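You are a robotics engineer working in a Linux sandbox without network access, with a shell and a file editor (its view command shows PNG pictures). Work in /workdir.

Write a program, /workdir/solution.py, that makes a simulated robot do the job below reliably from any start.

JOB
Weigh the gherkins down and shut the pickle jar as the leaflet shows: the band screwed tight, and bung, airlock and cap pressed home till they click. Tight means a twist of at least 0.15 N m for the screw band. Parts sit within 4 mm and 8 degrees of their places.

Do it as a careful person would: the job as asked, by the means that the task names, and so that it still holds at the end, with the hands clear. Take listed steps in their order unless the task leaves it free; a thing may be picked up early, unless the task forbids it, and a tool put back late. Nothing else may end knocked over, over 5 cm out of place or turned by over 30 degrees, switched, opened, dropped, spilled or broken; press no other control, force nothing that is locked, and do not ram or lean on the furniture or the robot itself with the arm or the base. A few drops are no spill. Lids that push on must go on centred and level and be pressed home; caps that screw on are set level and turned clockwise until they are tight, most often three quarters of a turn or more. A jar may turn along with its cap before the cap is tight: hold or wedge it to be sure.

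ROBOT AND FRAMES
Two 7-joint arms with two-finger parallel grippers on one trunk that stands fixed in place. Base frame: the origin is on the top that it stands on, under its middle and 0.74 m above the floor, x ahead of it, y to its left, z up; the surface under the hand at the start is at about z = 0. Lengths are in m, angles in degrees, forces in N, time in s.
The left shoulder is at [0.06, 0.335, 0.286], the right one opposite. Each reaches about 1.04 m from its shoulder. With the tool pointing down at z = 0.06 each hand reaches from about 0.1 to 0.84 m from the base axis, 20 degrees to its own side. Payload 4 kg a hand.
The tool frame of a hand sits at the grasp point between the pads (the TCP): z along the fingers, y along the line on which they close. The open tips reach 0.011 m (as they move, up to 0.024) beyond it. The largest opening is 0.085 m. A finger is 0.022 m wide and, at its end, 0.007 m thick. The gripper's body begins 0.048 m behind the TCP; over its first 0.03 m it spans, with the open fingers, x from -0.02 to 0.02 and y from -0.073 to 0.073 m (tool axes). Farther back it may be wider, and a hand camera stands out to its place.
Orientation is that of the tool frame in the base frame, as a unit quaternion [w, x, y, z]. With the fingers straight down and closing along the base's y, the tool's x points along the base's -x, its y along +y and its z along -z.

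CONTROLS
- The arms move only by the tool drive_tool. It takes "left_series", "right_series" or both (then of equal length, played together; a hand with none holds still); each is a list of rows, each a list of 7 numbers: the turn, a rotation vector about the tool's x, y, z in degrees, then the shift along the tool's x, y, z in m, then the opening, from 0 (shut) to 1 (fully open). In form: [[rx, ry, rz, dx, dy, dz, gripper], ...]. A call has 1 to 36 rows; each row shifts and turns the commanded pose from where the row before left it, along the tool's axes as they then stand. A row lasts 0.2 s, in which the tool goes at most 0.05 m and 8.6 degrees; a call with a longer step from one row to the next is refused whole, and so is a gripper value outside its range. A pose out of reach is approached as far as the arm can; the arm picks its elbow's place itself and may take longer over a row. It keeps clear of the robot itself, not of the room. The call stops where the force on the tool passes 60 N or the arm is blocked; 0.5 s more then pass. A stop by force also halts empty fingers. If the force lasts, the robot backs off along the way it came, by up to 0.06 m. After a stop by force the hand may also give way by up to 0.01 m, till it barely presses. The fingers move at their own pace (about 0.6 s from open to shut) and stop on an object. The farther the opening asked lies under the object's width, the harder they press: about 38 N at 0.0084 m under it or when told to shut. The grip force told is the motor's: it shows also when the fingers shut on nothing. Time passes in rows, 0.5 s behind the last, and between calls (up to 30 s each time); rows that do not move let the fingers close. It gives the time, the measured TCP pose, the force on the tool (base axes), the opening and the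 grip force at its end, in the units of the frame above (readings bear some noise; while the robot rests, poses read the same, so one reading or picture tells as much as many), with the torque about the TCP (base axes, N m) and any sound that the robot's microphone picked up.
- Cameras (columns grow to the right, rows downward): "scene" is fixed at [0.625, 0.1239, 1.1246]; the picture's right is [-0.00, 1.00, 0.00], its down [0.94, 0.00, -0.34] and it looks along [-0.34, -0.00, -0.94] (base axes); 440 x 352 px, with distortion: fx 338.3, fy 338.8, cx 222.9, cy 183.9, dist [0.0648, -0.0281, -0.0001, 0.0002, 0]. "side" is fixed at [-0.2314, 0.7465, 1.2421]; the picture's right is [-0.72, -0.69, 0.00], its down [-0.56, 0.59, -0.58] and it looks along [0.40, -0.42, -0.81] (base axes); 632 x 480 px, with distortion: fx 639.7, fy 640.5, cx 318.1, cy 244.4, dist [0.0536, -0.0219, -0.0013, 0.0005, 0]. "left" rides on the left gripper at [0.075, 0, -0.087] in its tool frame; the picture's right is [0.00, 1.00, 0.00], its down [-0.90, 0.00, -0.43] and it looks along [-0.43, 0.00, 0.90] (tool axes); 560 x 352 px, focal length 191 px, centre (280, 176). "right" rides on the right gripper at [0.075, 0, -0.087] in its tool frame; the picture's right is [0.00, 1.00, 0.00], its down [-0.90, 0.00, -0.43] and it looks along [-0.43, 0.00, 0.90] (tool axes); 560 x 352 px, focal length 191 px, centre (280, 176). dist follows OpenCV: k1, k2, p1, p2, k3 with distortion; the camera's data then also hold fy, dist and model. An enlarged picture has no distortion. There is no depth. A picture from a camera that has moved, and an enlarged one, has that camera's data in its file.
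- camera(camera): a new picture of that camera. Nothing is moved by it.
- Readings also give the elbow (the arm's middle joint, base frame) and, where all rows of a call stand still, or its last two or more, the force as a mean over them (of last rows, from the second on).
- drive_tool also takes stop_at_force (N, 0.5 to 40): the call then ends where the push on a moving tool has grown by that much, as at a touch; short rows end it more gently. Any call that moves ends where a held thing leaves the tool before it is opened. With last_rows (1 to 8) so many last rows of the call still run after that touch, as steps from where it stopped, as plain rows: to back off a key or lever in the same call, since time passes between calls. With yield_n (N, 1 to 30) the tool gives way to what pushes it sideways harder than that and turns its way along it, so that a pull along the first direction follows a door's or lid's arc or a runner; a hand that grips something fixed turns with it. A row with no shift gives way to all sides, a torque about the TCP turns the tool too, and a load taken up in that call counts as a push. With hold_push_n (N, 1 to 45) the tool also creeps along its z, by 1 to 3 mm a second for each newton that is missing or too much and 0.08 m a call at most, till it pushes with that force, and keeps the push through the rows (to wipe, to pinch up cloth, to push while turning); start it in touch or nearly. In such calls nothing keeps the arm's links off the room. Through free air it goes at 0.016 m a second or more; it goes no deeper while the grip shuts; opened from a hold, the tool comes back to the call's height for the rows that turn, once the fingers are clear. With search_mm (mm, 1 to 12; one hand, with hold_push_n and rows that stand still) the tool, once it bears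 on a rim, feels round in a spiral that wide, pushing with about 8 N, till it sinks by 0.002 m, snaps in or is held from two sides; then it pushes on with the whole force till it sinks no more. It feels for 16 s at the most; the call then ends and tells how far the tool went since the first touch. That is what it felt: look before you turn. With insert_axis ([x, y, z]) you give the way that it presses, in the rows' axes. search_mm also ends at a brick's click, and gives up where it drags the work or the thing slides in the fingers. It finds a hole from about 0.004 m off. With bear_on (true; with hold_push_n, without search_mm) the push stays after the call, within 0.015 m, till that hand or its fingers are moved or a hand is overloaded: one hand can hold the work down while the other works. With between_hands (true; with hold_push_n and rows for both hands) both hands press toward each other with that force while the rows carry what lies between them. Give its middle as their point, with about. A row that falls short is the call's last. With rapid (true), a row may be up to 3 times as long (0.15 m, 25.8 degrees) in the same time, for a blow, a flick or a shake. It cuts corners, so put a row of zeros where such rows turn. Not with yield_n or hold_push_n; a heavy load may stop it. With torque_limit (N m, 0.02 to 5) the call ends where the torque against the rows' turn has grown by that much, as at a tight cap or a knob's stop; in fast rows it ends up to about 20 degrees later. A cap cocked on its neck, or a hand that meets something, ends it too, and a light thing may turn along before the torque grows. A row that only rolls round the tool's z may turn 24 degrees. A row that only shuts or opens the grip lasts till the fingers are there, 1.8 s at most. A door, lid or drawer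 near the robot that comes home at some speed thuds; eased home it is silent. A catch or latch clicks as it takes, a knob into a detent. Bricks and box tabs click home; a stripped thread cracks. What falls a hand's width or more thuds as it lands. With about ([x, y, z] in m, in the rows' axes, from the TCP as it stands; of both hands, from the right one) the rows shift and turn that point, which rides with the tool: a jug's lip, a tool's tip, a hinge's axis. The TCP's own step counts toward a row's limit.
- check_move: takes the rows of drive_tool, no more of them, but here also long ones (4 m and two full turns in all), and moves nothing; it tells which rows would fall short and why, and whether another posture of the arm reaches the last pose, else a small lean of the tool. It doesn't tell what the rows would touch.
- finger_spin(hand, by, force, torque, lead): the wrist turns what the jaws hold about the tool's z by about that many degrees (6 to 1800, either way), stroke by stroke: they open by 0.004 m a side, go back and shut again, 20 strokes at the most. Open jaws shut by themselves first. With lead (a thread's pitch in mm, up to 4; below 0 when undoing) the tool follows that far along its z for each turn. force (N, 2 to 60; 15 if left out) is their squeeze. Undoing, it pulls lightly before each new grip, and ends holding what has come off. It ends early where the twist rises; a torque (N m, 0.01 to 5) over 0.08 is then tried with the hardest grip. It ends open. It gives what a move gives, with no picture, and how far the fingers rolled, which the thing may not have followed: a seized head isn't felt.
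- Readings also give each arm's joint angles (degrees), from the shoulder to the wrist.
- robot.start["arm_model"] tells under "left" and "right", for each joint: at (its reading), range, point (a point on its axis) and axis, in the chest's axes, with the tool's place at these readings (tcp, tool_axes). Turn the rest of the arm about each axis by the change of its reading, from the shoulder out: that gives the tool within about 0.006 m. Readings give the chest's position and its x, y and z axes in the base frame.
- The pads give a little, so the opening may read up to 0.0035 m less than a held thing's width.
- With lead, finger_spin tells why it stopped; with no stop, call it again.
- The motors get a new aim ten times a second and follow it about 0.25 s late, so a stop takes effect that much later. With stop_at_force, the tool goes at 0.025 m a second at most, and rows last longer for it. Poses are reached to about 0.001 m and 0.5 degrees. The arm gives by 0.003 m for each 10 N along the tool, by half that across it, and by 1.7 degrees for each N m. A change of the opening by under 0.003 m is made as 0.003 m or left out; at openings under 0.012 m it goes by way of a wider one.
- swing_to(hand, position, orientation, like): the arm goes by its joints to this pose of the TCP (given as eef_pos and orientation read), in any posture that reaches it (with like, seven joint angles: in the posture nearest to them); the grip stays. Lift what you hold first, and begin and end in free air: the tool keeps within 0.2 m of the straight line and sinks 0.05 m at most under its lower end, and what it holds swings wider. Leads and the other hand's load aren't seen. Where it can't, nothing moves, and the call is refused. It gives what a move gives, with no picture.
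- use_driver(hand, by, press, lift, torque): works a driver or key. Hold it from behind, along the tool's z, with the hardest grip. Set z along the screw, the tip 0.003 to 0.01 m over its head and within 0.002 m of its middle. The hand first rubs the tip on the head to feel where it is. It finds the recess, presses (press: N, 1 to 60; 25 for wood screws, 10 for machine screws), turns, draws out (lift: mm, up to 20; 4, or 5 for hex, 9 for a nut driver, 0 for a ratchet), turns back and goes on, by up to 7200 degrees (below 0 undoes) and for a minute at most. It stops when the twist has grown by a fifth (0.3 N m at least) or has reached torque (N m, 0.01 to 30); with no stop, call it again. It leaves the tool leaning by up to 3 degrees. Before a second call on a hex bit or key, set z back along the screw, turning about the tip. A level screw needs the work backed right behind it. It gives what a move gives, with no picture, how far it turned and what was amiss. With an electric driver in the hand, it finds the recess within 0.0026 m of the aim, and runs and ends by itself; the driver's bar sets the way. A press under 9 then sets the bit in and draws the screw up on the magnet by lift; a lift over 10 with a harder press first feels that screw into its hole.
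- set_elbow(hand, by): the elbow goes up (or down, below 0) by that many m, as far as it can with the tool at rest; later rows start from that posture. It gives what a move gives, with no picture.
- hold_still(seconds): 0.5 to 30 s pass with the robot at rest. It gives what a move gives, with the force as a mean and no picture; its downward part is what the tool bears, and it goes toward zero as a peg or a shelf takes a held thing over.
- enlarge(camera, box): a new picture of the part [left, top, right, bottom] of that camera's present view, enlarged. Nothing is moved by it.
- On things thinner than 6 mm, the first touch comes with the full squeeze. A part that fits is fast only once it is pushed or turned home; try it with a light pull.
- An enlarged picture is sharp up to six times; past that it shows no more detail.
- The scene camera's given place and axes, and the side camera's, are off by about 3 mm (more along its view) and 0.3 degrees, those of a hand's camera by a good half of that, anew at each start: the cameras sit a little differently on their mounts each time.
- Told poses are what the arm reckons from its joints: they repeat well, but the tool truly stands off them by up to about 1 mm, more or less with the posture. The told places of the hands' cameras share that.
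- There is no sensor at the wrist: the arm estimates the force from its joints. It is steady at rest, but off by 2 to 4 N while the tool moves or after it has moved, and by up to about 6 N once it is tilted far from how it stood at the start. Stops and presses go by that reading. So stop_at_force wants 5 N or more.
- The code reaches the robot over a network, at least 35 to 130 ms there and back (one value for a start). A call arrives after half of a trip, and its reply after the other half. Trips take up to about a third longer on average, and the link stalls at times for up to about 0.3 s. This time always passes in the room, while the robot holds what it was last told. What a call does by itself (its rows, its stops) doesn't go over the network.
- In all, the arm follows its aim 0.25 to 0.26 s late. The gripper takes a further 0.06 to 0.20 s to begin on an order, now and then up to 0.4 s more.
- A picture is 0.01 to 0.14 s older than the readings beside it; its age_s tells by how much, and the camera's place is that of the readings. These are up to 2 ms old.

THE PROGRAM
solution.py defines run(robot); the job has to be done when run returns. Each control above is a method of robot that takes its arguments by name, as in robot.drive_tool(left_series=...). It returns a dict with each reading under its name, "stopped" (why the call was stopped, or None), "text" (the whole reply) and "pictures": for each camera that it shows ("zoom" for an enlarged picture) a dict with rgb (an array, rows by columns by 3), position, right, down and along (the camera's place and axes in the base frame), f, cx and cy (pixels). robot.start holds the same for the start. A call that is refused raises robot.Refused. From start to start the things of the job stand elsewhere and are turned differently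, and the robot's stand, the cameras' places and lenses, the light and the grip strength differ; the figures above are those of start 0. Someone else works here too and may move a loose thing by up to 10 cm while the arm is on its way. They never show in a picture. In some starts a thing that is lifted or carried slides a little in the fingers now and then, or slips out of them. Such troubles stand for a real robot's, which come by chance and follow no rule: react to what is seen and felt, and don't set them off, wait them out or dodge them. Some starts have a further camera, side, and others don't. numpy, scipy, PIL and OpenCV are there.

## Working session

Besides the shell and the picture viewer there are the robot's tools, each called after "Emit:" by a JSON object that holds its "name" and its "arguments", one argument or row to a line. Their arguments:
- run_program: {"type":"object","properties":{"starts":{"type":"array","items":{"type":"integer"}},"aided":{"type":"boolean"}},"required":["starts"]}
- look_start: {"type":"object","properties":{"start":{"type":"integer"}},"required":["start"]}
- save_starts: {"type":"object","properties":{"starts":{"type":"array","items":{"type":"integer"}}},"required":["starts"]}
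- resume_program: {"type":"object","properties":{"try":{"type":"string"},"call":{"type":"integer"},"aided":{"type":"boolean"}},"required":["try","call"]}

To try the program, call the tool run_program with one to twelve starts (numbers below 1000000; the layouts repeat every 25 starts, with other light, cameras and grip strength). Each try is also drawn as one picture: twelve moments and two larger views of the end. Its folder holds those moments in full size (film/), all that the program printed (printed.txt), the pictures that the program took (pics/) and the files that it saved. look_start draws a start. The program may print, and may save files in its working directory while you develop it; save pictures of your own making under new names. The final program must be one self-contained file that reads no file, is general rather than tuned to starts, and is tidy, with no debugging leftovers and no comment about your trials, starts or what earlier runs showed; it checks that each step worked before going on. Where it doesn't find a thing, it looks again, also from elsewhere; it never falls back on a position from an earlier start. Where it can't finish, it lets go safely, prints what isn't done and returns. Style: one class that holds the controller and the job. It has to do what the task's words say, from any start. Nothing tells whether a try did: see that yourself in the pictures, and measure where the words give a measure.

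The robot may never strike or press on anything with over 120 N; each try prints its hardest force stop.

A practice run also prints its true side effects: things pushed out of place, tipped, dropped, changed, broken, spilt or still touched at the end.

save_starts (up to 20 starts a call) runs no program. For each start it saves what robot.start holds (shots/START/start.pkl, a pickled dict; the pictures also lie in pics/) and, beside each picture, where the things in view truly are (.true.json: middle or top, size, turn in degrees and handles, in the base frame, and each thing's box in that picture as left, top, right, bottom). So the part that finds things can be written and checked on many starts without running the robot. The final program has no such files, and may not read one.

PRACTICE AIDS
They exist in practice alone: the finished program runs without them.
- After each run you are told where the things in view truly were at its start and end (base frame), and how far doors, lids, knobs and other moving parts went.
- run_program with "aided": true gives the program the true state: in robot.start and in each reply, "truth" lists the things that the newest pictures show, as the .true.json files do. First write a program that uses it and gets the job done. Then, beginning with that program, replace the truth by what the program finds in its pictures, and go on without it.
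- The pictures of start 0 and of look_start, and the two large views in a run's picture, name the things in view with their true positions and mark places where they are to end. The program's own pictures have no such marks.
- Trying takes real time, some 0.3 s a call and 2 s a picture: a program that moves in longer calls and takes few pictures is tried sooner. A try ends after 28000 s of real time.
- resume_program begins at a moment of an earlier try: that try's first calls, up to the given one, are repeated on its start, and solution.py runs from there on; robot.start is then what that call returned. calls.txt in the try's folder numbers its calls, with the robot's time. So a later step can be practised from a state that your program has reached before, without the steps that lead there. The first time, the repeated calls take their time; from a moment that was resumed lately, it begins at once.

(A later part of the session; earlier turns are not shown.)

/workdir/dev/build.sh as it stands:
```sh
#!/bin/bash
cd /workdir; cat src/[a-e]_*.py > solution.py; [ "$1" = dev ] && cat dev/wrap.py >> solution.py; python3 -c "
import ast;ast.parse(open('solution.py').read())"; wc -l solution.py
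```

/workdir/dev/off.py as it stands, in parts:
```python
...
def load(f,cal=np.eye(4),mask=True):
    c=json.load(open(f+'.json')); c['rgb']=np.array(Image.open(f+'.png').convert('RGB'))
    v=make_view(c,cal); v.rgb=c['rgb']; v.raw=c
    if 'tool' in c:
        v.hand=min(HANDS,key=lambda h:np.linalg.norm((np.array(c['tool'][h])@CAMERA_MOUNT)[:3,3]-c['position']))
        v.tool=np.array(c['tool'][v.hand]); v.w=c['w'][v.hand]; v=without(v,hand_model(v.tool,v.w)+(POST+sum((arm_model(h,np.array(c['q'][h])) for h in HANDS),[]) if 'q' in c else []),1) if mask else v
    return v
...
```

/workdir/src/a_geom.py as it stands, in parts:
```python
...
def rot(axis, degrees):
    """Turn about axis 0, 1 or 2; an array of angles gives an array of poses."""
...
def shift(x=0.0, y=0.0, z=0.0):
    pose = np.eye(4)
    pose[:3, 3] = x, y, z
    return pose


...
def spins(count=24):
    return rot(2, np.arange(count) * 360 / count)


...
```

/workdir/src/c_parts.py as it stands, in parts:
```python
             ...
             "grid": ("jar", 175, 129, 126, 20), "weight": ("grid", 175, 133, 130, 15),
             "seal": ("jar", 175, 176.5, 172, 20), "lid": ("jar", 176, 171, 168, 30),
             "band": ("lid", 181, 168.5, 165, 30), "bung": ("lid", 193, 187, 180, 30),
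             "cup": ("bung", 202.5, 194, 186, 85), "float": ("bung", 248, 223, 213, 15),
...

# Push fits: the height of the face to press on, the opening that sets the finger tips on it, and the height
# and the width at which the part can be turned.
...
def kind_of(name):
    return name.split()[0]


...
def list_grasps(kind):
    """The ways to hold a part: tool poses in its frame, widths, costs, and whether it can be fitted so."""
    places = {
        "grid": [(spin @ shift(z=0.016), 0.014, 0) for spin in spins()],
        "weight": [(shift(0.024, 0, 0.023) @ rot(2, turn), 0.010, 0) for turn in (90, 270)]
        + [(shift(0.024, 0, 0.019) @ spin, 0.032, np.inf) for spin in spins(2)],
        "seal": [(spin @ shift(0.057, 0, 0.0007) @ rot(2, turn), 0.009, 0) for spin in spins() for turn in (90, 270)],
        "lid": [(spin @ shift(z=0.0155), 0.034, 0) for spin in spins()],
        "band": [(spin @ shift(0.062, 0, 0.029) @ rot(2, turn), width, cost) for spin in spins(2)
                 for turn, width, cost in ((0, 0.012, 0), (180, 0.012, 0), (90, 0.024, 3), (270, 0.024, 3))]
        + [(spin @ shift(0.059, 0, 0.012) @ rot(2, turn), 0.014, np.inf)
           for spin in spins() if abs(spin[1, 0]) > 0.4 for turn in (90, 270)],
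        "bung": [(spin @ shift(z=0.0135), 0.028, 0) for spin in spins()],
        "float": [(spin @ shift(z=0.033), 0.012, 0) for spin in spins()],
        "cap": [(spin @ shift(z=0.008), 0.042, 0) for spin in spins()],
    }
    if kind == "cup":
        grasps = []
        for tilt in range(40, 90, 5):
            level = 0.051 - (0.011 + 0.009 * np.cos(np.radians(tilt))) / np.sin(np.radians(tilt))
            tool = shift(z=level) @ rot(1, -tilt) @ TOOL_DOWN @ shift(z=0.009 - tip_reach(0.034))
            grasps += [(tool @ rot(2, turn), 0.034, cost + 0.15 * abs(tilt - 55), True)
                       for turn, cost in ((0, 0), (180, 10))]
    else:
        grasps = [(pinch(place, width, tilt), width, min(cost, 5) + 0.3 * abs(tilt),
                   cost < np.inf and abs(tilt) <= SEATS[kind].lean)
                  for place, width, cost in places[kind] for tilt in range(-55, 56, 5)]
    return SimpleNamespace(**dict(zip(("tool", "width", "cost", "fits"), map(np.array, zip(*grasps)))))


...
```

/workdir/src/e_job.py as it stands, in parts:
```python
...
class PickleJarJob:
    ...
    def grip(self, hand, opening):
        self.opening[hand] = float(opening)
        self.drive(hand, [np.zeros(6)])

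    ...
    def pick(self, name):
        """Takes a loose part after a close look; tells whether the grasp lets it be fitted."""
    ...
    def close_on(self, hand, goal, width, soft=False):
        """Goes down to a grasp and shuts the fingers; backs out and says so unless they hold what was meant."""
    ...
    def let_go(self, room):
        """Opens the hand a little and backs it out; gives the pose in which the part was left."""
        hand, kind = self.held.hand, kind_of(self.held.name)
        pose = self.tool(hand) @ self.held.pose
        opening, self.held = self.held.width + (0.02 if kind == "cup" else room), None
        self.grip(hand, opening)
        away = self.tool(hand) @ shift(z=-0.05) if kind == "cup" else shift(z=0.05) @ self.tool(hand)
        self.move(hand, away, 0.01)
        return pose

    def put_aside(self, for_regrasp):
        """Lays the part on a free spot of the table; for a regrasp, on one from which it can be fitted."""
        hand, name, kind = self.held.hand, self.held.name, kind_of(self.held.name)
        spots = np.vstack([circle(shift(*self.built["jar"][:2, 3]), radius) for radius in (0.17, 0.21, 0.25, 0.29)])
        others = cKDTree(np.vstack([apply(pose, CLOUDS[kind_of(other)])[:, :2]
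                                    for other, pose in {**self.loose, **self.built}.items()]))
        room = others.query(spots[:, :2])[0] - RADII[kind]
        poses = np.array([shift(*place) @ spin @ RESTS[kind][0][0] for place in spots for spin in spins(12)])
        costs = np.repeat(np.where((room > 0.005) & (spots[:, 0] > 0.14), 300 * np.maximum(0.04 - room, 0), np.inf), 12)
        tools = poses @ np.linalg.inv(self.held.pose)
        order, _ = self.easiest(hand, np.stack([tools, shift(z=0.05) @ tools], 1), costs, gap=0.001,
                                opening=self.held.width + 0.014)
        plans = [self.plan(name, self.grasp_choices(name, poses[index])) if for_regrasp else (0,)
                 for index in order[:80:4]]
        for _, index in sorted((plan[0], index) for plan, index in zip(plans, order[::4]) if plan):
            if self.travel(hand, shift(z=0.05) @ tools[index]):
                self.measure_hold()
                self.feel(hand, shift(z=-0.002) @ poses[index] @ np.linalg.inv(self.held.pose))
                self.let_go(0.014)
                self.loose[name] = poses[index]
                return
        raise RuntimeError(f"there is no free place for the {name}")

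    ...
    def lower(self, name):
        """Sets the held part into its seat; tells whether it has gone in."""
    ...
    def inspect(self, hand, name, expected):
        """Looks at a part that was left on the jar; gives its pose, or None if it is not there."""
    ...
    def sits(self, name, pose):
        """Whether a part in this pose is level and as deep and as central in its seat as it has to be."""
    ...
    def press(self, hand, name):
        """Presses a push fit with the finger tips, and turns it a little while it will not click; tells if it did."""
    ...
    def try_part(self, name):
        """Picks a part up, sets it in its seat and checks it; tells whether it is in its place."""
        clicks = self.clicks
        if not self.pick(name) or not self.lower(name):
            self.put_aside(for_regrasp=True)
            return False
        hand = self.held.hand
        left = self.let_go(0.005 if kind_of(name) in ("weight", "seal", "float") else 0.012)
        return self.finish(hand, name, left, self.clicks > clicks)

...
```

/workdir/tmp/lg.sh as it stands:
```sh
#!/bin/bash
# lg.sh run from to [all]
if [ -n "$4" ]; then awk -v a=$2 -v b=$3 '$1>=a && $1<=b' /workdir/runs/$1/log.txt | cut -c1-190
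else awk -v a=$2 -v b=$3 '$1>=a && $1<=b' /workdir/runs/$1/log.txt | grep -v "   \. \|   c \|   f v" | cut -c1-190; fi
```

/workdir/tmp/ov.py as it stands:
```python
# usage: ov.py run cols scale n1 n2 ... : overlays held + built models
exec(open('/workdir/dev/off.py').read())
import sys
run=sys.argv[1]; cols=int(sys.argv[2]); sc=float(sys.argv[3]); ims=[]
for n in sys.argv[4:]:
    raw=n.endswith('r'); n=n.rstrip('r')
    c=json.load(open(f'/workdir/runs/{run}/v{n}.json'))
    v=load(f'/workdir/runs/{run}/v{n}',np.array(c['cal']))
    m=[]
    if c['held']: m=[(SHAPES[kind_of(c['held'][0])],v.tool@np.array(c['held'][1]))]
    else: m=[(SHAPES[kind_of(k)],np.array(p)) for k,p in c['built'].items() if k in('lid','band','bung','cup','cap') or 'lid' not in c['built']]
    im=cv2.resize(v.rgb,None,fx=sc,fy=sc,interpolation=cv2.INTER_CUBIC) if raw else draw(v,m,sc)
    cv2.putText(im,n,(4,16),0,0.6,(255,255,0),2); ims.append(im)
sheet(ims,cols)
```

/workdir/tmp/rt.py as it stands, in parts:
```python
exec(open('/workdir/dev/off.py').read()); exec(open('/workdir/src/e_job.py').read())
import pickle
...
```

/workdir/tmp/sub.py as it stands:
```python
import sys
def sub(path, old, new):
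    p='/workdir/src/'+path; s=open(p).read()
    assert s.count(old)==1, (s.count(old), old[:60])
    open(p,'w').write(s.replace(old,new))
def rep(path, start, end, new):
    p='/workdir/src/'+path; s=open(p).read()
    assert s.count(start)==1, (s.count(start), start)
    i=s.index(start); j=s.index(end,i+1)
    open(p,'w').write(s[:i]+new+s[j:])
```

```bash
cd /workdir; tmp/lg.sh 031_start6 124 162 a | grep -v "   f v\|= plan"; tmp/lg.sh 031_start2 342 432 | grep -v "= plan" | cut -c1-150
```

```text
 124       . swing r (524.5,40.0,248.0 y92 t179.7) F [-0.4  0.3  0.7] w10.1  [ 37  42   2  56  -2  82 -52]
 126    = measure_hold -> True weight 2(500.8,38.0,200.1 y2 t0.5)T(474,40,146 f130 y-178 t0) T(528,40,217 f201 y2 t0)
 127       . drive r (524.0,40.1,235.1 y92 t179.4) F [0.5 0.9 1.9] w10.1  Mz0.17
 128       . drive r (525.3,41.0,228.2 y92 t179.4) F [0.2 0.6 1.4] w10.1  Mz0.13
 129       . drive r (524.4,40.3,229.0 y92 t179.0) F [0.3 1.4 0.6] w10.1  Mz0.13
 130       . drive r (524.0,41.4,228.0 y92 t179.4) F [0.4 0.7 0.8] w10.1  Mz0.14
 131       . drive r (524.4,40.2,228.4 y92 t179.4) F [0.3 0.7 0.5] w10.1  Mz0.12
 132        . drive r (524.6,40.9,177.7 y91 t179.2) F [0.8 2.2 4.9] w10.1  Mz0.07
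 132    = feel right -> 0.003403 (501.5,39.4,129.2 y1 t0.4)
 132   = lower weight 2 -> True 
 133      . drive r (524.3,40.8,177.6 y91 t179.3) F [-0.3  1.1  2.4] w15.1  Mz0.03
 134      . drive r (524.0,40.7,224.8 y91 t179.0) F [-0.1  1.6  0.2] w15.1  Mz0.06
 135       . drive r (524.3,39.8,224.3 y91 t179.0) F [-0.3  1.9  0.7] w85.3  Mz0.06
 136       . swing r (502.1,-11.0,242.0 y91 t178.9) F [0.4 1.7 1. ] w85.3  [ 34  34   2  71  -1  74 -55]
 138    = sight -> True (498.9,38.8,0.0 y0 t0.0)T(500,40,88 f0 y0 t0)
 138   = inspect right weight 2 -> (498.7,39.7,130.2 y2 t0.3) T(470,40,146 f130 y-178 t0) T(527,41,146 f130 y2 t0)
 138   = sits weight 2 -> True 
 138  = fit_part weight 2 -> None 
 138  { fit_part seal
 138   { pick seal
 139       . drive r (502.1,-10.7,241.6 y91 t179.0) F [0.4 1.7 0.7] w85.3  Mz0.09
 140       . swing r (502.4,-17.2,301.5 y91 t179.0) F [-0.2  2.3 -0.3] w85.3  [ 34  32   2  63  -1  84 -56]
 141       . swing r (743.0,-175.8,100.2 y-30 t175.1) F [-1.1  1.   1.6] w85.3  [15 63 -2 40 -2 74 44]
 143    = measure right seal -> True (778.1,-128.3,-0.5 y-0 t0.2)T(780,-129,2 f0 y132 t0)
 144       . drive r (743.1,-175.7,100.5 y-30 t175.0) F [-1.2  0.9  1.5] w23.8  Mz-0.01
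 145       . swing r (733.0,-163.2,99.9 y-45 t175.1) F [ 0.  -1.   0.5] w23.8  [16 63 -2 40 -2 74 61]
 146        . drive r (735.5,-166.7,54.8 y-45 t175.1) F [-0.1  1.7  0.7] w23.8  Mz0.12
 147         . drive r (737.4,-168.5,25.8 y-45 t174.7) F [-0.4  1.6  1.5] w23.8  Mz0.07
 147     = feel right -> 0.0006881 
 148        . drive r (737.6,-167.9,28.0 y-45 t174.8) F [-1.6  1.8  4.8] w0.0  Mz0.02
 149        . drive r (737.2,-168.3,25.4 y-45 t174.8) F [-0.8  1.8  1. ] w22.7  Mz0.04
 150        . drive r (733.3,-162.6,100.3 y-45 t174.8) F [-0.2  1.5  0.2] w22.7  Mz0.07
 150    = close_on right -> False 
 151       . drive r (733.4,-162.7,100.1 y-45 t174.8) F [-0.3  1.6  0.3] w85.3  Mz0.07
 152       . swing r (733.4,-162.7,100.1 y-45 t174.8) F [-0.2  1.6  0.3] w85.3  [16 63 -1 40 -4 75 62]
 154    = measure right seal -> True (769.8,-127.3,-0.5 y-0 t0.3)T(771,-128,2 f0 y139 t0)
 155       . drive r (733.4,-162.7,100.1 y-45 t174.8) F [-0.3  1.7  0.4] w22.7  Mz0.06
 156       . swing r (715.0,-141.6,100.1 y-75 t179.8) F [1.  0.6 1.3] w22.7  [16 63 -2 39  1 78 90]
 157        . drive r (714.6,-142.4,53.6 y-75 t179.5) F [-0.3  0.5  0.5] w22.7  Mz-0.04
 158         . drive r (714.4,-142.0,25.6 y-75 t179.7) F [-0.5  1.5  1.4] w22.7  Mz-0.01
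 158     = feel right -> 0.0008508 
 159        . drive r (715.3,-142.1,27.4 y-75 t179.8) F [0.3 1.6 4.1] w0.0  Mz-0.03
 160        . drive r (714.5,-142.2,26.2 y-75 t179.7) F [-0.3  1.6  0.2] w22.7  Mz0.06
 161        . drive r (715.0,-141.7,99.8 y-75 t179.8) F [0.3 0.1 1.1] w22.7  Mz0.17
 161    = close_on right -> False 
 162       . drive r (715.1,-141.6,99.3 y-75 t179.7) F [ 0.2 -0.3  1.1] w85.0  Mz0.14
 342   = inspect right band -> (339.5,-48.5,158.3 y34 t0.4) T(340,-49,181 f158 y-146 t0)
 342  = tighten -> None 
 342  { fit_part bung
 342   { pick bung
 347    = measure right bung -> True (234.9,213.5,-0.3 y-0 t0.0)T(235,212,11 f0 y69 t0)
 351     = feel right -> 0.0005198 
 352    = close_on right -> True 
 355    = measure_hold -> True bung(233.8,211.5,27.1 y0 t1.4)T(235,212,41 f29 y67 t2)
 355   = pick bung -> True 
 355   { lower bung
 359    = sight -> True (339.3,-48.1,0.0 y0 t0.0)T(340,-49,88 f0 y-91 t0)
 363    = measure_hold -> True bung(338.6,-47.7,218.2 y-30 t0.1)T(340,-47,232 f220 y37 t3)
 371    = feel right -> 0.01142 (338.9,-47.5,187.4 y-30 t0.3)
 374    = measure_hold -> True bung(339.4,-48.5,219.5 y-30 t4.6)T(340,-48,231 f219 y35 t4)
 377    = sight -> True (339.2,-47.9,0.0 y-0 t0.0)T(340,-49,88 f0 y-91 t0)
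 380    = measure_hold -> True bung(338.9,-47.5,217.9 y-30 t0.2)T(339,-48,230 f219 y35 t1)
 387    = feel right -> 0.01269 (339.1,-47.7,188.7 y-30 t0.1)
 390    = measure_hold -> True bung(338.5,-46.8,218.4 y-30 t0.6)T(339,-47,230 f219 y35 t0)
 393    = sight -> True (339.4,-47.9,0.0 y-0 t0.0)T(340,-49,88 f0 y-91 t0)
 396    = measure_hold -> True bung(339.7,-47.1,218.0 y-30 t0.3)T(340,-47,230 f219 y35 t0)
 404    = feel right -> 0.01316 (340.3,-46.8,189.1 y-30 t0.0)
 407    = measure_hold -> True bung(338.8,-49.0,218.1 y-30 t5.5)T(340,-48,230 f218 y33 t5)
 410    = sight -> True (339.2,-47.7,0.0 y-0 t0.0)T(340,-49,88 f0 y-91 t0)
 413    = measure_hold -> True bung(338.3,-46.1,217.6 y-30 t0.3)T(338,-46,229 f218 y33 t1)
 417    = feel right -> 0.01261 (339.2,-47.2,188.6 y-30 t0.2)
 420    = measure_hold -> True bung(336.7,-45.7,218.6 y-30 t1.0)T(337,-46,230 f219 y33 t1)
 423    = sight -> True (339.2,-47.6,0.0 y-0 t0.0)T(339,-49,88 f0 y-91 t0)
 426    = measure_hold -> True bung(338.7,-47.8,217.9 y-30 t0.6)T(339,-48,229 f218 y33 t0)
 430    = feel right -> 0.01067 (339.0,-47.6,186.6 y-30 t0.0)
 430   = lower bung -> True 
 432   { press right bung
```

View /workdir/start0/pics/000_side.png

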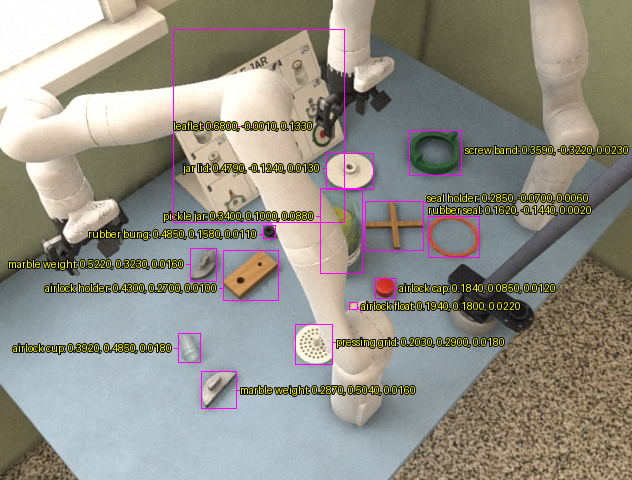

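```bash
cd /workdir; python3 - <<'E'
import json,glob
for run in ('031_start6','030_start0','030_start1','031_start7','031_start4'):
    print(run); last=None
    for f in sorted(glob.glob(f'runs/{run}/v*.json'),key=lambda f:int(f.split('/v')[-1][:-5])):
        n=int(f.split('/v')[-1][:-5])
        if n<60 or n>240: continue
        t=json.load(open(f))['truth'] or []
        s=[(x['name'][-5:],[round(c*1e3) for c in x['centre'][:2]],x['yaw']) for x in t if x['name'] in('pressing grid','marble weight') and 0.13<x['centre'][2]<0.16]
        if s and s!=last: print('  ',n,s); last=s
E
python3 tmp/ov.py 031_start6 2 1 106r 138r
```

```text
031_start6
   73 [(' grid', [501, 40], -148.0)]
   106 [(' grid', [502, 40], -148.0), ('eight', [474, 40], -178.0)]
   138 [(' grid', [498, 40], -148.0), ('eight', [470, 40], -178.0), ('eight', [527, 41], 2.0)]
030_start0
   75 [(' grid', [342, 99], 94.0)]
   107 [(' grid', [341, 102], 93.0), ('eight', [343, 74], -87.0)]
   140 [(' grid', [341, 98], 94.0), ('eight', [343, 70], -86.0), ('eight', [340, 125], 93.0)]
   185 [(' grid', [337, 115], 98.0), ('eight', [343, 90], -76.0), ('eight', [335, 141], 97.0)]
030_start1
   75 [(' grid', [340, 0], -106.0)]
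   124 [(' grid', [340, -1], -106.0), ('eight', [339, 27], 93.0)]
   155 [(' grid', [340, 2], -106.0), ('eight', [340, -25], -87.0), ('eight', [339, 30], 93.0)]
031_start7
   76 [(' grid', [340, 100], -172.0)]
   107 [(' grid', [340, 100], -172.0), ('eight', [340, 128], 90.0)]
   139 [(' grid', [340, 100], -172.0), ('eight', [339, 72], -91.0), ('eight', [340, 128], 90.0)]
031_start4
   75 [(' grid', [501, 40], -117.0)]
   107 [(' grid', [499, 40], -117.0), ('eight', [527, 40], 1.0)]
   136 [(' grid', [499, 40], -117.0), ('eight', [473, 40], -179.0), ('eight', [527, 40], 1.0)]
```

View /workdir/tmp/m.png

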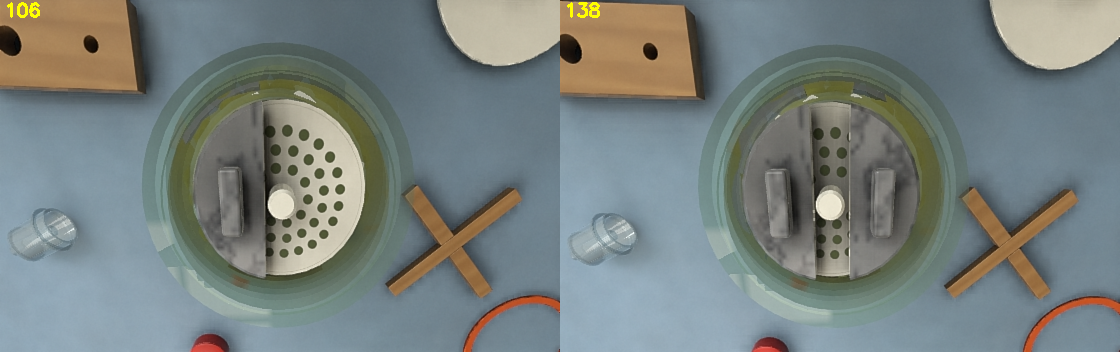

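```bash
cd /workdir; cat > solution.py <<'E'
import numpy as np
def run(robot):
    def T(tag):
        r=robot.camera(camera='right')
        print(tag,np.round(np.array(r['right_eef_pos'])*1e3,1),r['right_opening'],[(t['name'][-5:],t['centre']) for t in r['truth'] if t['name'] in('pressing grid','marble weight')])
    T('above')
    for k in range(5):
        robot.drive_tool(right_series=[[0,0,0,0,0,0.002,0]]*(5 if k else 6),stop_at_force=8); T('down')
    robot.drive_tool(right_series=[[0,0,0,0,0,0,0.0135/0.085]]); T('open13.5')
    robot.drive_tool(right_series=[[0,0,0,0,0,0,0.0165/0.085]]); T('open16.5')
    robot.drive_tool(right_series=[[0,0,0,0,0,-0.01,0.0165/0.085]]*5); T('up')
E
```

```text
(no output)
```

Emit:
{"name": "resume_program", "arguments": {
  "try": "031_start6",
  "call": 131,
  "aided": true
}}

```text
start 6: the program crashed; ended at 226 s after 1 calls; force stops 0; side effects: pj weight2 is still touched; picture: runs/032_start6/film.png
truly, at the start (base frame, m): pressing grid middle [0.299, -0.199, 0.018], turned -163.0 degrees; marble weight middle [0.167, 0.002, 0.016], turned -100.0 degrees; marble weight middle [0.214, 0.146, 0.016], turned -18.0 degrees; rubber seal middle [0.78, -0.129, 0.002], turned 132.0 degrees; jar lid middle [0.67, 0.19, 0.013], turned 160.0 degrees; airlock float middle [0.198, -0.222, 0.022], turned -32.0 degrees; screw band middle [0.884, 0.219, 0.023], turned -177.0 degrees; rubber bung middle [0.33, 0.237, 0.011], turned 91.0 degrees; airlock cup middle [0.279, -0.018, 0.018], turned 132.0 degrees; airlock cap middle [0.429, -0.145, 0.012], turned -103.0 degrees; leaflet middle [0.444, 0.394, 0.133], turned 1.0 degrees; pickle jar middle [0.5, 0.04, 0.088], turned 0.0 degrees; airlock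 holder middle [0.33, 0.13, 0.01], turned 0.0 degrees
truly, at the end (base frame, m): pressing grid middle [0.502, 0.04, 0.144], turned -148.0 degrees; marble weight middle [0.474, 0.04, 0.146], turned -178.0 degrees; marble weight middle [0.528, 0.041, 0.197], turned 2.0 degrees; rubber seal middle [0.78, -0.129, 0.002], turned 132.0 degrees; jar lid middle [0.67, 0.19, 0.013], turned 160.0 degrees; airlock float middle [0.198, -0.222, 0.022], turned -32.0 degrees; screw band middle [0.884, 0.219, 0.023], turned -177.0 degrees; rubber bung middle [0.33, 0.237, 0.011], turned 91.0 degrees; airlock cup middle [0.279, -0.018, 0.018], turned 132.0 degrees; airlock cap middle [0.429, -0.145, 0.012], turned -103.0 degrees; pickle jar middle [0.5, 0.04, 0.088], turned 0.0 degrees; seal holder middle [0.67, -0.015, 0.006], turned 45.0 degrees; airlock holder middle [0.33, 0.13, 0.01], turned 0.0 degrees; leaflet middle [0.444, 0.394, 0.133], turned 1.0 degrees
Traceback (most recent call last):
  File "solution.py", line 6, in run
    T('above')
    ~^^^^^^^^^
  File "solution.py", line 5, in T
    print(tag,np.round(np.array(r['right_eef_pos'])*1e3,1),r['right_opening'],[(t['name'][-5:],t['centre']) for t in r['truth'] if t['name'] in('pressing grid','marble weight')])
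                                ~^^^^^^^^^^^^^^^^^
KeyError: 'right_eef_pos'
```

```bash
cd /workdir; sed -i "s/r=robot.camera(camera='right')/r=robot.hold_still(seconds=0.5); r['truth']=robot.camera(camera='right')['truth']/" solution.py
```

```text
(no output)
```

Emit:
{"name": "resume_program", "arguments": {
  "try": "031_start6",
  "call": 131,
  "aided": true
}}

```text
start 6: the program ran to its end; ended at 249 s after 26 calls; force stops 0; side effects: none; picture: runs/033_start6/film.png
truly, at the start (base frame, m): pressing grid middle [0.299, -0.199, 0.018], turned -163.0 degrees; marble weight middle [0.167, 0.002, 0.016], turned -100.0 degrees; marble weight middle [0.214, 0.146, 0.016], turned -18.0 degrees; rubber seal middle [0.78, -0.129, 0.002], turned 132.0 degrees; jar lid middle [0.67, 0.19, 0.013], turned 160.0 degrees; airlock float middle [0.198, -0.222, 0.022], turned -32.0 degrees; screw band middle [0.884, 0.219, 0.023], turned -177.0 degrees; rubber bung middle [0.33, 0.237, 0.011], turned 91.0 degrees; airlock cup middle [0.279, -0.018, 0.018], turned 132.0 degrees; airlock cap middle [0.429, -0.145, 0.012], turned -103.0 degrees; leaflet middle [0.444, 0.394, 0.133], turned 1.0 degrees; pickle jar middle [0.5, 0.04, 0.088], turned 0.0 degrees; airlock holder middle [0.33, 0.13, 0.01], turned 0.0 degrees
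truly, at the end (base frame, m): pressing grid middle [0.498, 0.04, 0.144], turned -148.0 degrees; marble weight middle [0.47, 0.04, 0.146], turned -178.0 degrees; marble weight middle [0.528, 0.041, 0.146], turned 1.0 degrees; rubber seal middle [0.78, -0.129, 0.002], turned 132.0 degrees; jar lid middle [0.67, 0.19, 0.013], turned 160.0 degrees; airlock float middle [0.198, -0.222, 0.022], turned -32.0 degrees; screw band middle [0.884, 0.219, 0.023], turned -177.0 degrees; rubber bung middle [0.33, 0.237, 0.011], turned 91.0 degrees; airlock cup middle [0.279, -0.018, 0.018], turned 132.0 degrees; airlock cap middle [0.429, -0.145, 0.012], turned -103.0 degrees; pickle jar middle [0.5, 0.04, 0.088], turned 0.0 degrees; seal holder middle [0.67, -0.015, 0.006], turned 45.0 degrees; airlock holder middle [0.33, 0.13, 0.01], turned 0.0 degrees; leaflet middle [0.444, 0.394, 0.133], turned 1.0 degrees
above [524.1  40.  228.3] 0.0101 [(' grid', [0.502, 0.04, 0.144]), ('eight', [0.474, 0.04, 0.146]), ('eight', [0.528, 0.041, 0.197])]
down [524.2  40.6 215.7] 0.0101 [(' grid', [0.502, 0.04, 0.144]), ('eight', [0.474, 0.04, 0.146]), ('eight', [0.528, 0.041, 0.184])]
down [524.1  40.8 206. ] 0.0101 [(' grid', [0.502, 0.04, 0.144]), ('eight', [0.474, 0.04, 0.146]), ('eight', [0.528, 0.041, 0.174])]
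down [523.9  40.6 196.1] 0.0101 [(' grid', [0.502, 0.04, 0.144]), ('eight', [0.474, 0.04, 0.146]), ('eight', [0.528, 0.041, 0.165])]
down [524.   40.5 186.3] 0.0101 [(' grid', [0.502, 0.04, 0.144]), ('eight', [0.474, 0.04, 0.146]), ('eight', [0.528, 0.041, 0.155])]
down [524.1  40.4 177.6] 0.0101 [(' grid', [0.502, 0.04, 0.144]), ('eight', [0.474, 0.04, 0.146]), ('eight', [0.528, 0.041, 0.146])]
open13.5 [523.9  40.4 175.8] 0.0133 [(' grid', [0.498, 0.04, 0.144]), ('eight', [0.47, 0.04, 0.146]), ('eight', [0.528, 0.041, 0.146])]
open16.5 [523.9  40.4 175.7] 0.0166 [(' grid', [0.498, 0.04, 0.144]), ('eight', [0.47, 0.04, 0.146]), ('eight', [0.528, 0.041, 0.146])]
up [524.2  40.3 226. ] 0.0166 [(' grid', [0.498, 0.04, 0.144]), ('eight', [0.47, 0.04, 0.146]), ('eight', [0.528, 0.041, 0.146])]
```

```bash
cd /workdir; cat > solution.py <<'E'
import numpy as np
def run(robot):
    def T(tag):
        r=robot.hold_still(seconds=0.5); r['truth']=robot.camera(camera='right')['truth']
        print(tag,np.round(np.array(r['right_eef_pos'])*1e3,1),r['right_opening'],r['right_gripper_force'],[t['centre'] for t in r['truth'] if t['name'] in('pressing grid',)])
    robot.drive_tool(right_series=[[0,0,0,0,0,0.002,0]]*26,stop_at_force=8); T('down')
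    for w in (0.004,0.008,0.0115,0.015):
        robot.drive_tool(right_series=[[0,0,0,0,0,0,w/0.085]]); T(str(w))
    robot.drive_tool(right_series=[[0,0,0,0,0,-0.01,0.015/0.085]]*6)
    for a,b in ((0,0.015),(0,0.0125),(0.01,0.015),(0.011,0.0145),(0.0125,0.016)):
        robot.drive_tool(right_series=[[0,0,0,0,0,0,a/0.085]]); 
        print(a,b,[robot.drive_tool(right_series=[[0,0,0,0,0,0.0002,b/0.085]])['right_opening'] for k in range(2)])
E
```

```text
(no output)
```

Emit:
{"name": "resume_program", "arguments": {
  "try": "031_start6",
  "call": 131,
  "aided": true
}}

```text
start 6: the program ran to its end; ended at 260 s after 31 calls; force stops 0; side effects: none; picture: runs/034_start6/film.png
truly, at the start (base frame, m): pressing grid middle [0.299, -0.199, 0.018], turned -163.0 degrees; marble weight middle [0.167, 0.002, 0.016], turned -100.0 degrees; marble weight middle [0.214, 0.146, 0.016], turned -18.0 degrees; rubber seal middle [0.78, -0.129, 0.002], turned 132.0 degrees; jar lid middle [0.67, 0.19, 0.013], turned 160.0 degrees; airlock float middle [0.198, -0.222, 0.022], turned -32.0 degrees; screw band middle [0.884, 0.219, 0.023], turned -177.0 degrees; rubber bung middle [0.33, 0.237, 0.011], turned 91.0 degrees; airlock cup middle [0.279, -0.018, 0.018], turned 132.0 degrees; airlock cap middle [0.429, -0.145, 0.012], turned -103.0 degrees; leaflet middle [0.444, 0.394, 0.133], turned 1.0 degrees; pickle jar middle [0.5, 0.04, 0.088], turned 0.0 degrees; airlock holder middle [0.33, 0.13, 0.01], turned 0.0 degrees
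truly, at the end (base frame, m): pressing grid middle [0.498, 0.04, 0.144], turned -148.0 degrees; marble weight middle [0.47, 0.04, 0.146], turned -178.0 degrees; marble weight middle [0.529, 0.041, 0.146], turned 2.0 degrees; rubber seal middle [0.78, -0.129, 0.002], turned 132.0 degrees; jar lid middle [0.67, 0.19, 0.013], turned 160.0 degrees; airlock float middle [0.198, -0.222, 0.022], turned -32.0 degrees; screw band middle [0.884, 0.219, 0.023], turned -177.0 degrees; rubber bung middle [0.33, 0.237, 0.011], turned 91.0 degrees; airlock cup middle [0.279, -0.018, 0.018], turned 132.0 degrees; airlock cap middle [0.429, -0.145, 0.012], turned -103.0 degrees; pickle jar middle [0.5, 0.04, 0.088], turned 0.0 degrees; seal holder middle [0.67, -0.015, 0.006], turned 45.0 degrees; airlock holder middle [0.33, 0.13, 0.01], turned 0.0 degrees; leaflet middle [0.444, 0.394, 0.133], turned 1.0 degrees
down [524.3  40.4 177.5] 0.0101 34.6 [[0.502, 0.04, 0.144]]
0.004 [524.3  40.3 177.5] 0.0101 21.2 [[0.502, 0.04, 0.144]]
0.008 [524.3  40.3 177.5] 0.0101 21.7 [[0.502, 0.04, 0.144]]
0.0115 [523.7  41.  176.3] 0.0119 0.0 [[0.498, 0.04, 0.144]]
0.015 [523.7  41.  176.2] 0.0148 0.1 [[0.498, 0.04, 0.144]]
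0 0.015 [0.0148, 0.0148]
0 0.0125 [0.013, 0.013]
0.01 0.015 [0.0148, 0.0148]
0.011 0.0145 [0.0148, 0.0148]
0.0125 0.016 [0.0158, 0.0158]
```

```bash
cd /workdir; tmp/lg.sh 031_start4 122 132 a | grep -v "f v"; tmp/lg.sh 031_start4 97 103 a | grep -v "f v";  tmp/lg.sh 031_start7 129 135 a | grep -v "f v"; cat > solution.py <<'E'
import numpy as np
def run(robot):
    def T(tag):
        r=robot.hold_still(seconds=0.5); r['truth']=robot.camera(camera='right')['truth']
        print(tag,np.round(np.array(r['right_eef_pos'])*1e3,1),r['right_opening'],r['right_gripper_force'],[t['centre'] for t in r['truth'] if t['name'] in('pressing grid',)])
    robot.drive_tool(right_series=[[0,0,0,0,0,0.002,0]]*26,stop_at_force=8); T('down')
    for w in (0.008,0.0135,0.0165,0.0195,0.0225,0.0255):
        robot.drive_tool(right_series=[[0,0,0,0,0,0,w/0.085]]); T(str(w))
E
```

```text
 122       . swing r (501.8,-16.4,257.4 y90 t176.4) F [-0.8 -1.1 -0.5] w10.0  [ 36  36   2  66  -4  81 -52]
 124    = sight -> True (500.4,41.2,0.0 y0 t0.0)T(500,40,88 f0 y0 t0)
 125       . swing r (475.2,41.1,249.6 y90 t176.4) F [ 0.1  0.1 -0.7] w10.0  [ 43  38   1  62  -3  82 -46]
 127    = measure_hold -> True weight 2(499.6,41.0,196.5 y-180 t0.6)T(473,40,213 f197 y-180 t0) T(527,40,146 f130 y1 t0)
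 128       . drive r (475.4,40.3,240.8 y91 t176.8) F [-0.6 -0.1 -0.1] w10.0  Mz0.03
 129       . drive r (475.7,40.2,232.7 y91 t176.8) F [-0.7  0.7 -1. ] w10.0  Mz0.17
 130        . drive r (476.1,40.2,182.4 y91 t177.1) F [-2.2 -1.6  4.2] w10.0  Mz0.04
 130    = feel right -> 0.002962 (500.3,41.3,129.0 y-179 t0.2)
 130   = lower weight 2 -> True 
 131      . drive r (476.0,40.2,182.2 y91 t177.0) F [-1.3 -1.  -0.1] w15.2  Mz0.04
 132      . drive r (476.3,40.4,229.6 y91 t177.0) F [-1.   0.7  0.1] w15.2  Mz-0.16
  97       . drive r (525.4,40.7,227.7 y90 t179.6) F [-0.7 -0.6 -0.8] w10.0  Mz-0.08
  98       . drive r (525.1,41.1,227.3 y90 t179.4) F [-0.6 -0.3 -0.5] w10.0  Mz-0.07
  99       . drive r (524.8,41.0,229.0 y90 t179.3) F [-0.8 -0.2 -0.3] w10.0  Mz-0.13
 100        . drive r (525.2,41.0,177.1 y91 t179.4) F [-0.3 -0.2  1.1] w10.0 STOP Mz0.13
 101        . drive r (525.4,40.9,177.1 y91 t179.4) F [0.4 0.5 4.7] w10.0  Mz0.16
 101    = feel right -> 0.003307 (502.4,40.8,129.2 y1 t0.2)
 101   = lower weight 1 -> True 
 102      . drive r (525.3,40.7,177.0 y91 t179.5) F [-0.3 -0.3  0.7] w15.2  Mz0.15
 103      . drive r (524.3,40.8,224.2 y91 t179.1) F [-0.3 -0.3  0.7] w15.2  Mz-0.10
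 129       . drive l (339.5,75.0,229.8 y-0 t178.2) F [ 0.  0. -1.] w9.9  Mz0.21
 130       . drive l (339.5,75.2,230.4 y0 t178.7) F [ 0.1  0.8 -1.1] w9.9  Mz0.13
 131       . drive l (339.0,75.1,230.7 y-0 t178.2) F [ 0.1  0.8 -1.9] w9.9  Mz0.17
 132        . drive l (337.9,74.8,180.0 y-0 t178.7) F [-0.7  0.9 -0.1] w9.9 STOP Mz0.24
 133        . drive l (338.2,74.8,179.8 y-0 t178.8) F [-0.9  1.7 -0.1] w9.9 STOP Mz0.23
 133    = feel left -> 0.003421 (338.3,98.5,129.3 y-90 t0.4)
 133   = lower weight 2 -> True 
 134      . drive l (338.1,74.7,179.8 y-0 t178.3) F [-0.4  0.9  0.4] w15.3  Mz0.24
 135      . drive l (337.5,75.0,230.3 y-0 t178.3) F [-1.   1.  -1.3] w15.3  Mz-0.02
```

Emit:
{"name": "resume_program", "arguments": {
  "try": "031_start6",
  "call": 131,
  "aided": true
}}

```text
start 6: the program ran to its end; ended at 248 s after 21 calls; force stops 0; side effects: pj jar is still touched; pj grid is still touched; picture: runs/035_start6/film.png
truly, at the start (base frame, m): pressing grid middle [0.299, -0.199, 0.018], turned -163.0 degrees; marble weight middle [0.167, 0.002, 0.016], turned -100.0 degrees; marble weight middle [0.214, 0.146, 0.016], turned -18.0 degrees; rubber seal middle [0.78, -0.129, 0.002], turned 132.0 degrees; jar lid middle [0.67, 0.19, 0.013], turned 160.0 degrees; airlock float middle [0.198, -0.222, 0.022], turned -32.0 degrees; screw band middle [0.884, 0.219, 0.023], turned -177.0 degrees; rubber bung middle [0.33, 0.237, 0.011], turned 91.0 degrees; airlock cup middle [0.279, -0.018, 0.018], turned 132.0 degrees; airlock cap middle [0.429, -0.145, 0.012], turned -103.0 degrees; leaflet middle [0.444, 0.394, 0.133], turned 1.0 degrees; pickle jar middle [0.5, 0.04, 0.088], turned 0.0 degrees; airlock holder middle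 [0.33, 0.13, 0.01], turned 0.0 degrees
truly, at the end (base frame, m): pressing grid middle [0.498, 0.041, 0.144], turned -148.0 degrees; marble weight middle [0.47, 0.04, 0.146], turned -178.0 degrees; marble weight middle [0.526, 0.041, 0.146], turned 2.0 degrees; rubber seal middle [0.78, -0.129, 0.002], turned 132.0 degrees; jar lid middle [0.67, 0.19, 0.013], turned 160.0 degrees; airlock float middle [0.198, -0.222, 0.022], turned -32.0 degrees; screw band middle [0.884, 0.219, 0.023], turned -177.0 degrees; rubber bung middle [0.33, 0.237, 0.011], turned 91.0 degrees; airlock cup middle [0.279, -0.018, 0.018], turned 132.0 degrees; airlock cap middle [0.429, -0.145, 0.012], turned -103.0 degrees; pickle jar middle [0.5, 0.04, 0.088], turned 0.0 degrees; seal holder middle [0.67, -0.015, 0.006], turned 45.0 degrees; airlock holder middle [0.33, 0.13, 0.01], turned 0.0 degrees; leaflet middle [0.444, 0.394, 0.133], turned 1.0 degrees
down [524.3  40.4 177.5] 0.0101 34.6 [[0.502, 0.04, 0.144]]
0.008 [524.3  40.3 177.5] 0.0101 21.2 [[0.502, 0.04, 0.144]]
0.0135 [524.4  40.9 176.6] 0.0133 0.1 [[0.5, 0.041, 0.144]]
0.0165 [524.4  41.  176. ] 0.0166 0.1 [[0.498, 0.041, 0.144]]
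0.0195 [524.7  40.7 176. ] 0.0187 0.0 [[0.498, 0.041, 0.144]]
0.0225 [523.4  40.9 176.1] 0.0223 0.0 [[0.498, 0.04, 0.144]]
0.0255 [522.9  41.  176.1] 0.0248 0.0 [[0.498, 0.041, 0.144]]
```

```bash
cd /workdir; tmp/lg.sh 031_start6 163 186 a | grep -v "   f v\|= plan" | cut -c1-140; tmp/lg.sh 031_start6 496 540 | cut -c1-140; for r in 031_start2 031_start4 031_start7 030_start1; do grep -A9 "{ pick seal" runs/$r/log.txt >/dev/null; awk '/{ pick seal/{f=1} /= pick seal/{f=0} f' runs/$r/log.txt | grep -B3 "= close_on" | cut -c1-110; done
```

```text
 163       . swing r (715.1,-141.6,100.3 y-75 t179.7) F [ 0.8 -0.3  1.1] w85.0  [17 63 -2 39  2 78 90]
 165    = measure right seal -> True (767.7,-126.9,-0.6 y-0 t0.3)T(769,-128,2 f0 y139 t0)
 166       . drive r (715.0,-141.5,100.1 y-75 t179.7) F [ 0.8 -0.3  1. ] w23.0  Mz0.13
 167       . swing r (713.3,-140.9,100.1 y-75 t179.8) F [1.1 0.  1. ] w23.0  [17 63 -2 40  2 78 90]
 168        . drive r (712.3,-141.9,54.3 y-75 t179.5) F [-0.6  0.5  2.5] w23.0  Mz0.04
 169         . drive r (712.0,-142.1,24.6 y-75 t179.4) F [-0.7  0.   2.4] w23.0  Mz-0.08
 169     = feel right -> 0.0009486 
 170        . drive r (711.9,-142.1,24.6 y-75 t179.4) F [-0.6  0.1  2. ] w7.2  Mz-0.07
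 170    = close_on right -> True 
 171       . drive r (712.1,-141.7,54.5 y-75 t179.4) F [-0.6  0.2  0.1] w7.2  Mz0.05
 173    = measure_hold -> True seal(767.2,-127.0,29.3 y-0 t0.3)T(768,-128,32 f30 y139 t0)
 173   = pick seal -> True 
 173   { lower seal
 174       . swing r (631.7,-168.3,295.9 y-75 t174.3) F [ 0.1  0.5 -1.1] w7.2  [17 36 -3 58  2 80 90]
 175       . swing r (428.2,-1.4,324.2 y30 t179.4) F [0.2 0.3 0.5] w7.2  [41 25  0 71  0 83 12]
 177    = sight -> True (498.2,39.2,0.0 y0 t0.0)T(500,40,88 f0 y0 t0)
 178       . swing r (527.4,-9.9,224.9 y30 t179.4) F [-1.8  0.2  0.6] w7.2  [34 38  0 67  0 74  4]
 180    = measure_hold -> True seal(498.8,38.8,200.0 y105 t0.1)T(500,39,202 f200 y-116 t0)
 181       . drive r (526.6,-9.0,211.7 y30 t179.5) F [-1.6 -0.1  1.7] w7.2  Mz0.15
 182       . drive r (526.8,-9.7,204.8 y30 t179.7) F [-0.7  0.6  0.9] w7.2  Mz0.05
 183       . drive r (526.7,-9.7,204.7 y30 t179.7) F [-0.8  0.6  1.1] w7.2  Mz0.05
 184       . drive r (526.2,-9.3,205.8 y30 t179.3) F [-0.3  0.1  0.8] w7.2  Mz0.04
 185       . drive r (526.0,-9.0,204.8 y30 t179.2) F [-0.3  0.8  1.1] w7.2  Mz0.04
 186        . drive r (526.7,-9.8,198.5 y30 t179.6) F [-0.1  1.7  2.5] w7.2 STOP Mz0.04
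 496    = sight -> True (505.1,41.4,0.0 y2 t0.0)T(505,41,88 f0 y-4 t0)
 496   = inspect left float -> (503.9,42.3,212.7 y60 t0.2) T(504,42,235 f213 y27 t0)
 496   = sits float -> True 
 496  = fit_part float -> None 
 496  { fit_part cap
 496   { pick cap
 496    = plan cap -> None 
 501    = measure right cap -> True (428.4,-146.0,-0.2 y-0 t0.2)T(429,-145,12 f0 y-103 t0)
 501    = plan cap -> (4.127,right,333) 
 505     = feel right -> 0.001208 
 506    = close_on right -> True 
 509    = measure_hold -> True cap(427.7,-147.0,29.1 y0 t2.4)T(429,-146,42 f30 y-103 t0)
 509   = pick cap -> True 
 509   { lower cap
 513    = sight -> True (503.6,40.4,0.0 y1 t0.0)T(505,41,88 f0 y-4 t0)
 517    = measure_hold -> True cap(501.0,41.6,272.9 y15 t0.2)T(502,42,286 f273 y-88 t2)
 522    = feel right -> 0.01042 (501.7,41.6,245.9 y15 t0.2)
 525    = measure_hold -> True cap(500.4,41.4,272.5 y15 t0.4)T(502,42,285 f273 y-88 t2)
 529    = sight -> True (503.9,40.8,0.0 y2 t0.0)T(505,41,88 f0 y-4 t0)
 533    = measure_hold -> True cap(501.4,40.8,272.7 y15 t0.2)T(503,41,286 f273 y-88 t2)
 538    = feel right -> 0.003683 (502.3,41.5,239.2 y15 t0.6)
 538   = lower cap -> True 
 540   { press right cap
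 146         . drive l (195.5,-224.5,33.4 y15 t173.5) F [ 0.1 -0.7 -0.7] w23.1  Mz0.06
 146     = feel left -> 0.001193 
 147        . drive l (195.7,-224.9,33.9 y15 t173.5) F [-0.3 -1.  -0.5] w8.8  Mz0.03
 147    = close_on left -> True 
 146        . drive r (669.5,-69.4,38.0 y-15 t179.7) F [ 0.5 -1.1  1.2] w0.0  Mz0.01
 147        . drive r (669.5,-69.4,38.0 y-15 t179.7) F [ 0.4 -1.2  1.2] w22.8  Mz0.01
 148        . drive r (669.8,-69.0,112.1 y-15 t179.6) F [ 0.6 -1.5  0.5] w22.8  Mz-0.14
 148    = close_on right -> False 
--
 156         . drive r (660.3,-76.7,33.4 y-30 t170.8) F [-0.2 -0.6  1. ] w22.8  Mz0.15
 156     = feel right -> 0.0006506 
 157        . drive r (660.5,-76.9,33.5 y-30 t170.8) F [ 0.  -0.8  1.1] w8.0  Mz0.13
 157    = close_on right -> True 
 148         . drive l (312.3,-162.0,24.3 y-15 t179.8) F [ 0.6 -0.4  0. ] w22.8  Mz0.17
 148     = feel left -> 0.0004558 
 149        . drive l (312.3,-162.0,24.1 y-15 t179.8) F [ 0.6 -0.5  0.1] w9.3  Mz0.17
 149    = close_on left -> True 
 164         . drive l (208.2,-128.7,32.8 y-165 t173.5) F [ 0.4  1.5 -0.3] w23.2  Mz0.09
 164     = feel left -> 0.0005654 
 165        . drive l (208.2,-128.6,32.7 y-165 t173.5) F [ 0.5  1.6 -0.2] w9.2  Mz0.09
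 165    = close_on left -> True 
```

```bash
cd /workdir; python3 - <<'E'
exec(open('/workdir/tmp/sub.py').read())
J='e_job.py'; C='c_parts.py'
sub(C,'''        "seal": [(spin @ shift(0.057, 0, 0.0007) @ rot(2, turn), 0.009, 0) for spin in spins() for turn in (90, 270)],
''','''        "seal": [(spin @ shift(0.057, 0, height) @ rot(2, turn), 0.009, cost) for spin in spins()
                 for turn in (90, 270) for height, cost in ((-0.0003, 0), (0.0009, 5))],
''')
sub(C,'"seal": ("jar", 175, 176.5, 172, 20)','"seal": ("jar", 175, 177.5, 172, 20)')
sub(C,'"bung": ("lid", 193, 187, 180, 30)','"bung": ("lid", 193, 190, 180, 30)')
sub(J,'''        opening, self.held = self.held.width + (0.02 if kind == "cup" else room), None
        self.grip(hand, opening)
''','''        width, self.held = min(self.held.width, self.readings[hand + "_opening"] + 0.003), None
        self.grip(hand, self.readings[hand + "_opening"] - 0.002)
        self.grip(hand, width + room)
''')
sub(J,"width, self.held = min(self.held.width, self.readings[hand + \"_opening\"] + 0.003), None","width, self.held = self.held.width, None")
sub(J,'''        left = self.let_go(0.005 if kind_of(name) in ("weight", "seal", "float") else 0.012)
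''','''        left = self.let_go(RELEASE_ROOM.get(kind_of(name), 0.012))
''')
sub(J,'''                self.let_go(0.014)
''','''                self.let_go(0.02 if kind == "cup" else 0.014)
''')
sub(C,'''# Push fits: the height''','''# How much wider than a part the fingers open to leave it on the jar, where that differs from the usual.
RELEASE_ROOM = {"weight": 0.0035, "seal": 0.005, "float": 0.005, "cup": 0.02}

# Push fits: the height''')
E
dev/build.sh dev; cat > tmp/sm.sh <<'E'
#!/bin/bash
# short log: only the unusual
for r in "$@"; do echo "== $r"; grep -v "   \. \|   c \|   f v" /workdir/runs/$r/log.txt | grep -v "= calib.*True\|= survey\|= plan\|= sight -> True\|= feel\|= close_on.*True\|= measure_hold\|= measure .*True\|= sits.*True\|= pick.*True\|= lower.*True\|= fit_part\|{ pick\|{ lower\|= inspect.*-> (\|{ twist\|{ press\|= press.*True\|heard: snap\|{ tighten\|= tighten\|NO ROUTE 0.03" | cut -c1-170 | awk '/{ fit_part/{printf "%s:%s%s ",$1,$4,$5; n=1; next} /= twist/{printf "%s ",$6; n=1; next} {if(n)print ""; n=0; print}'; done
E
chmod +x tmp/sm.sh
```

```text
1603 solution.py
```

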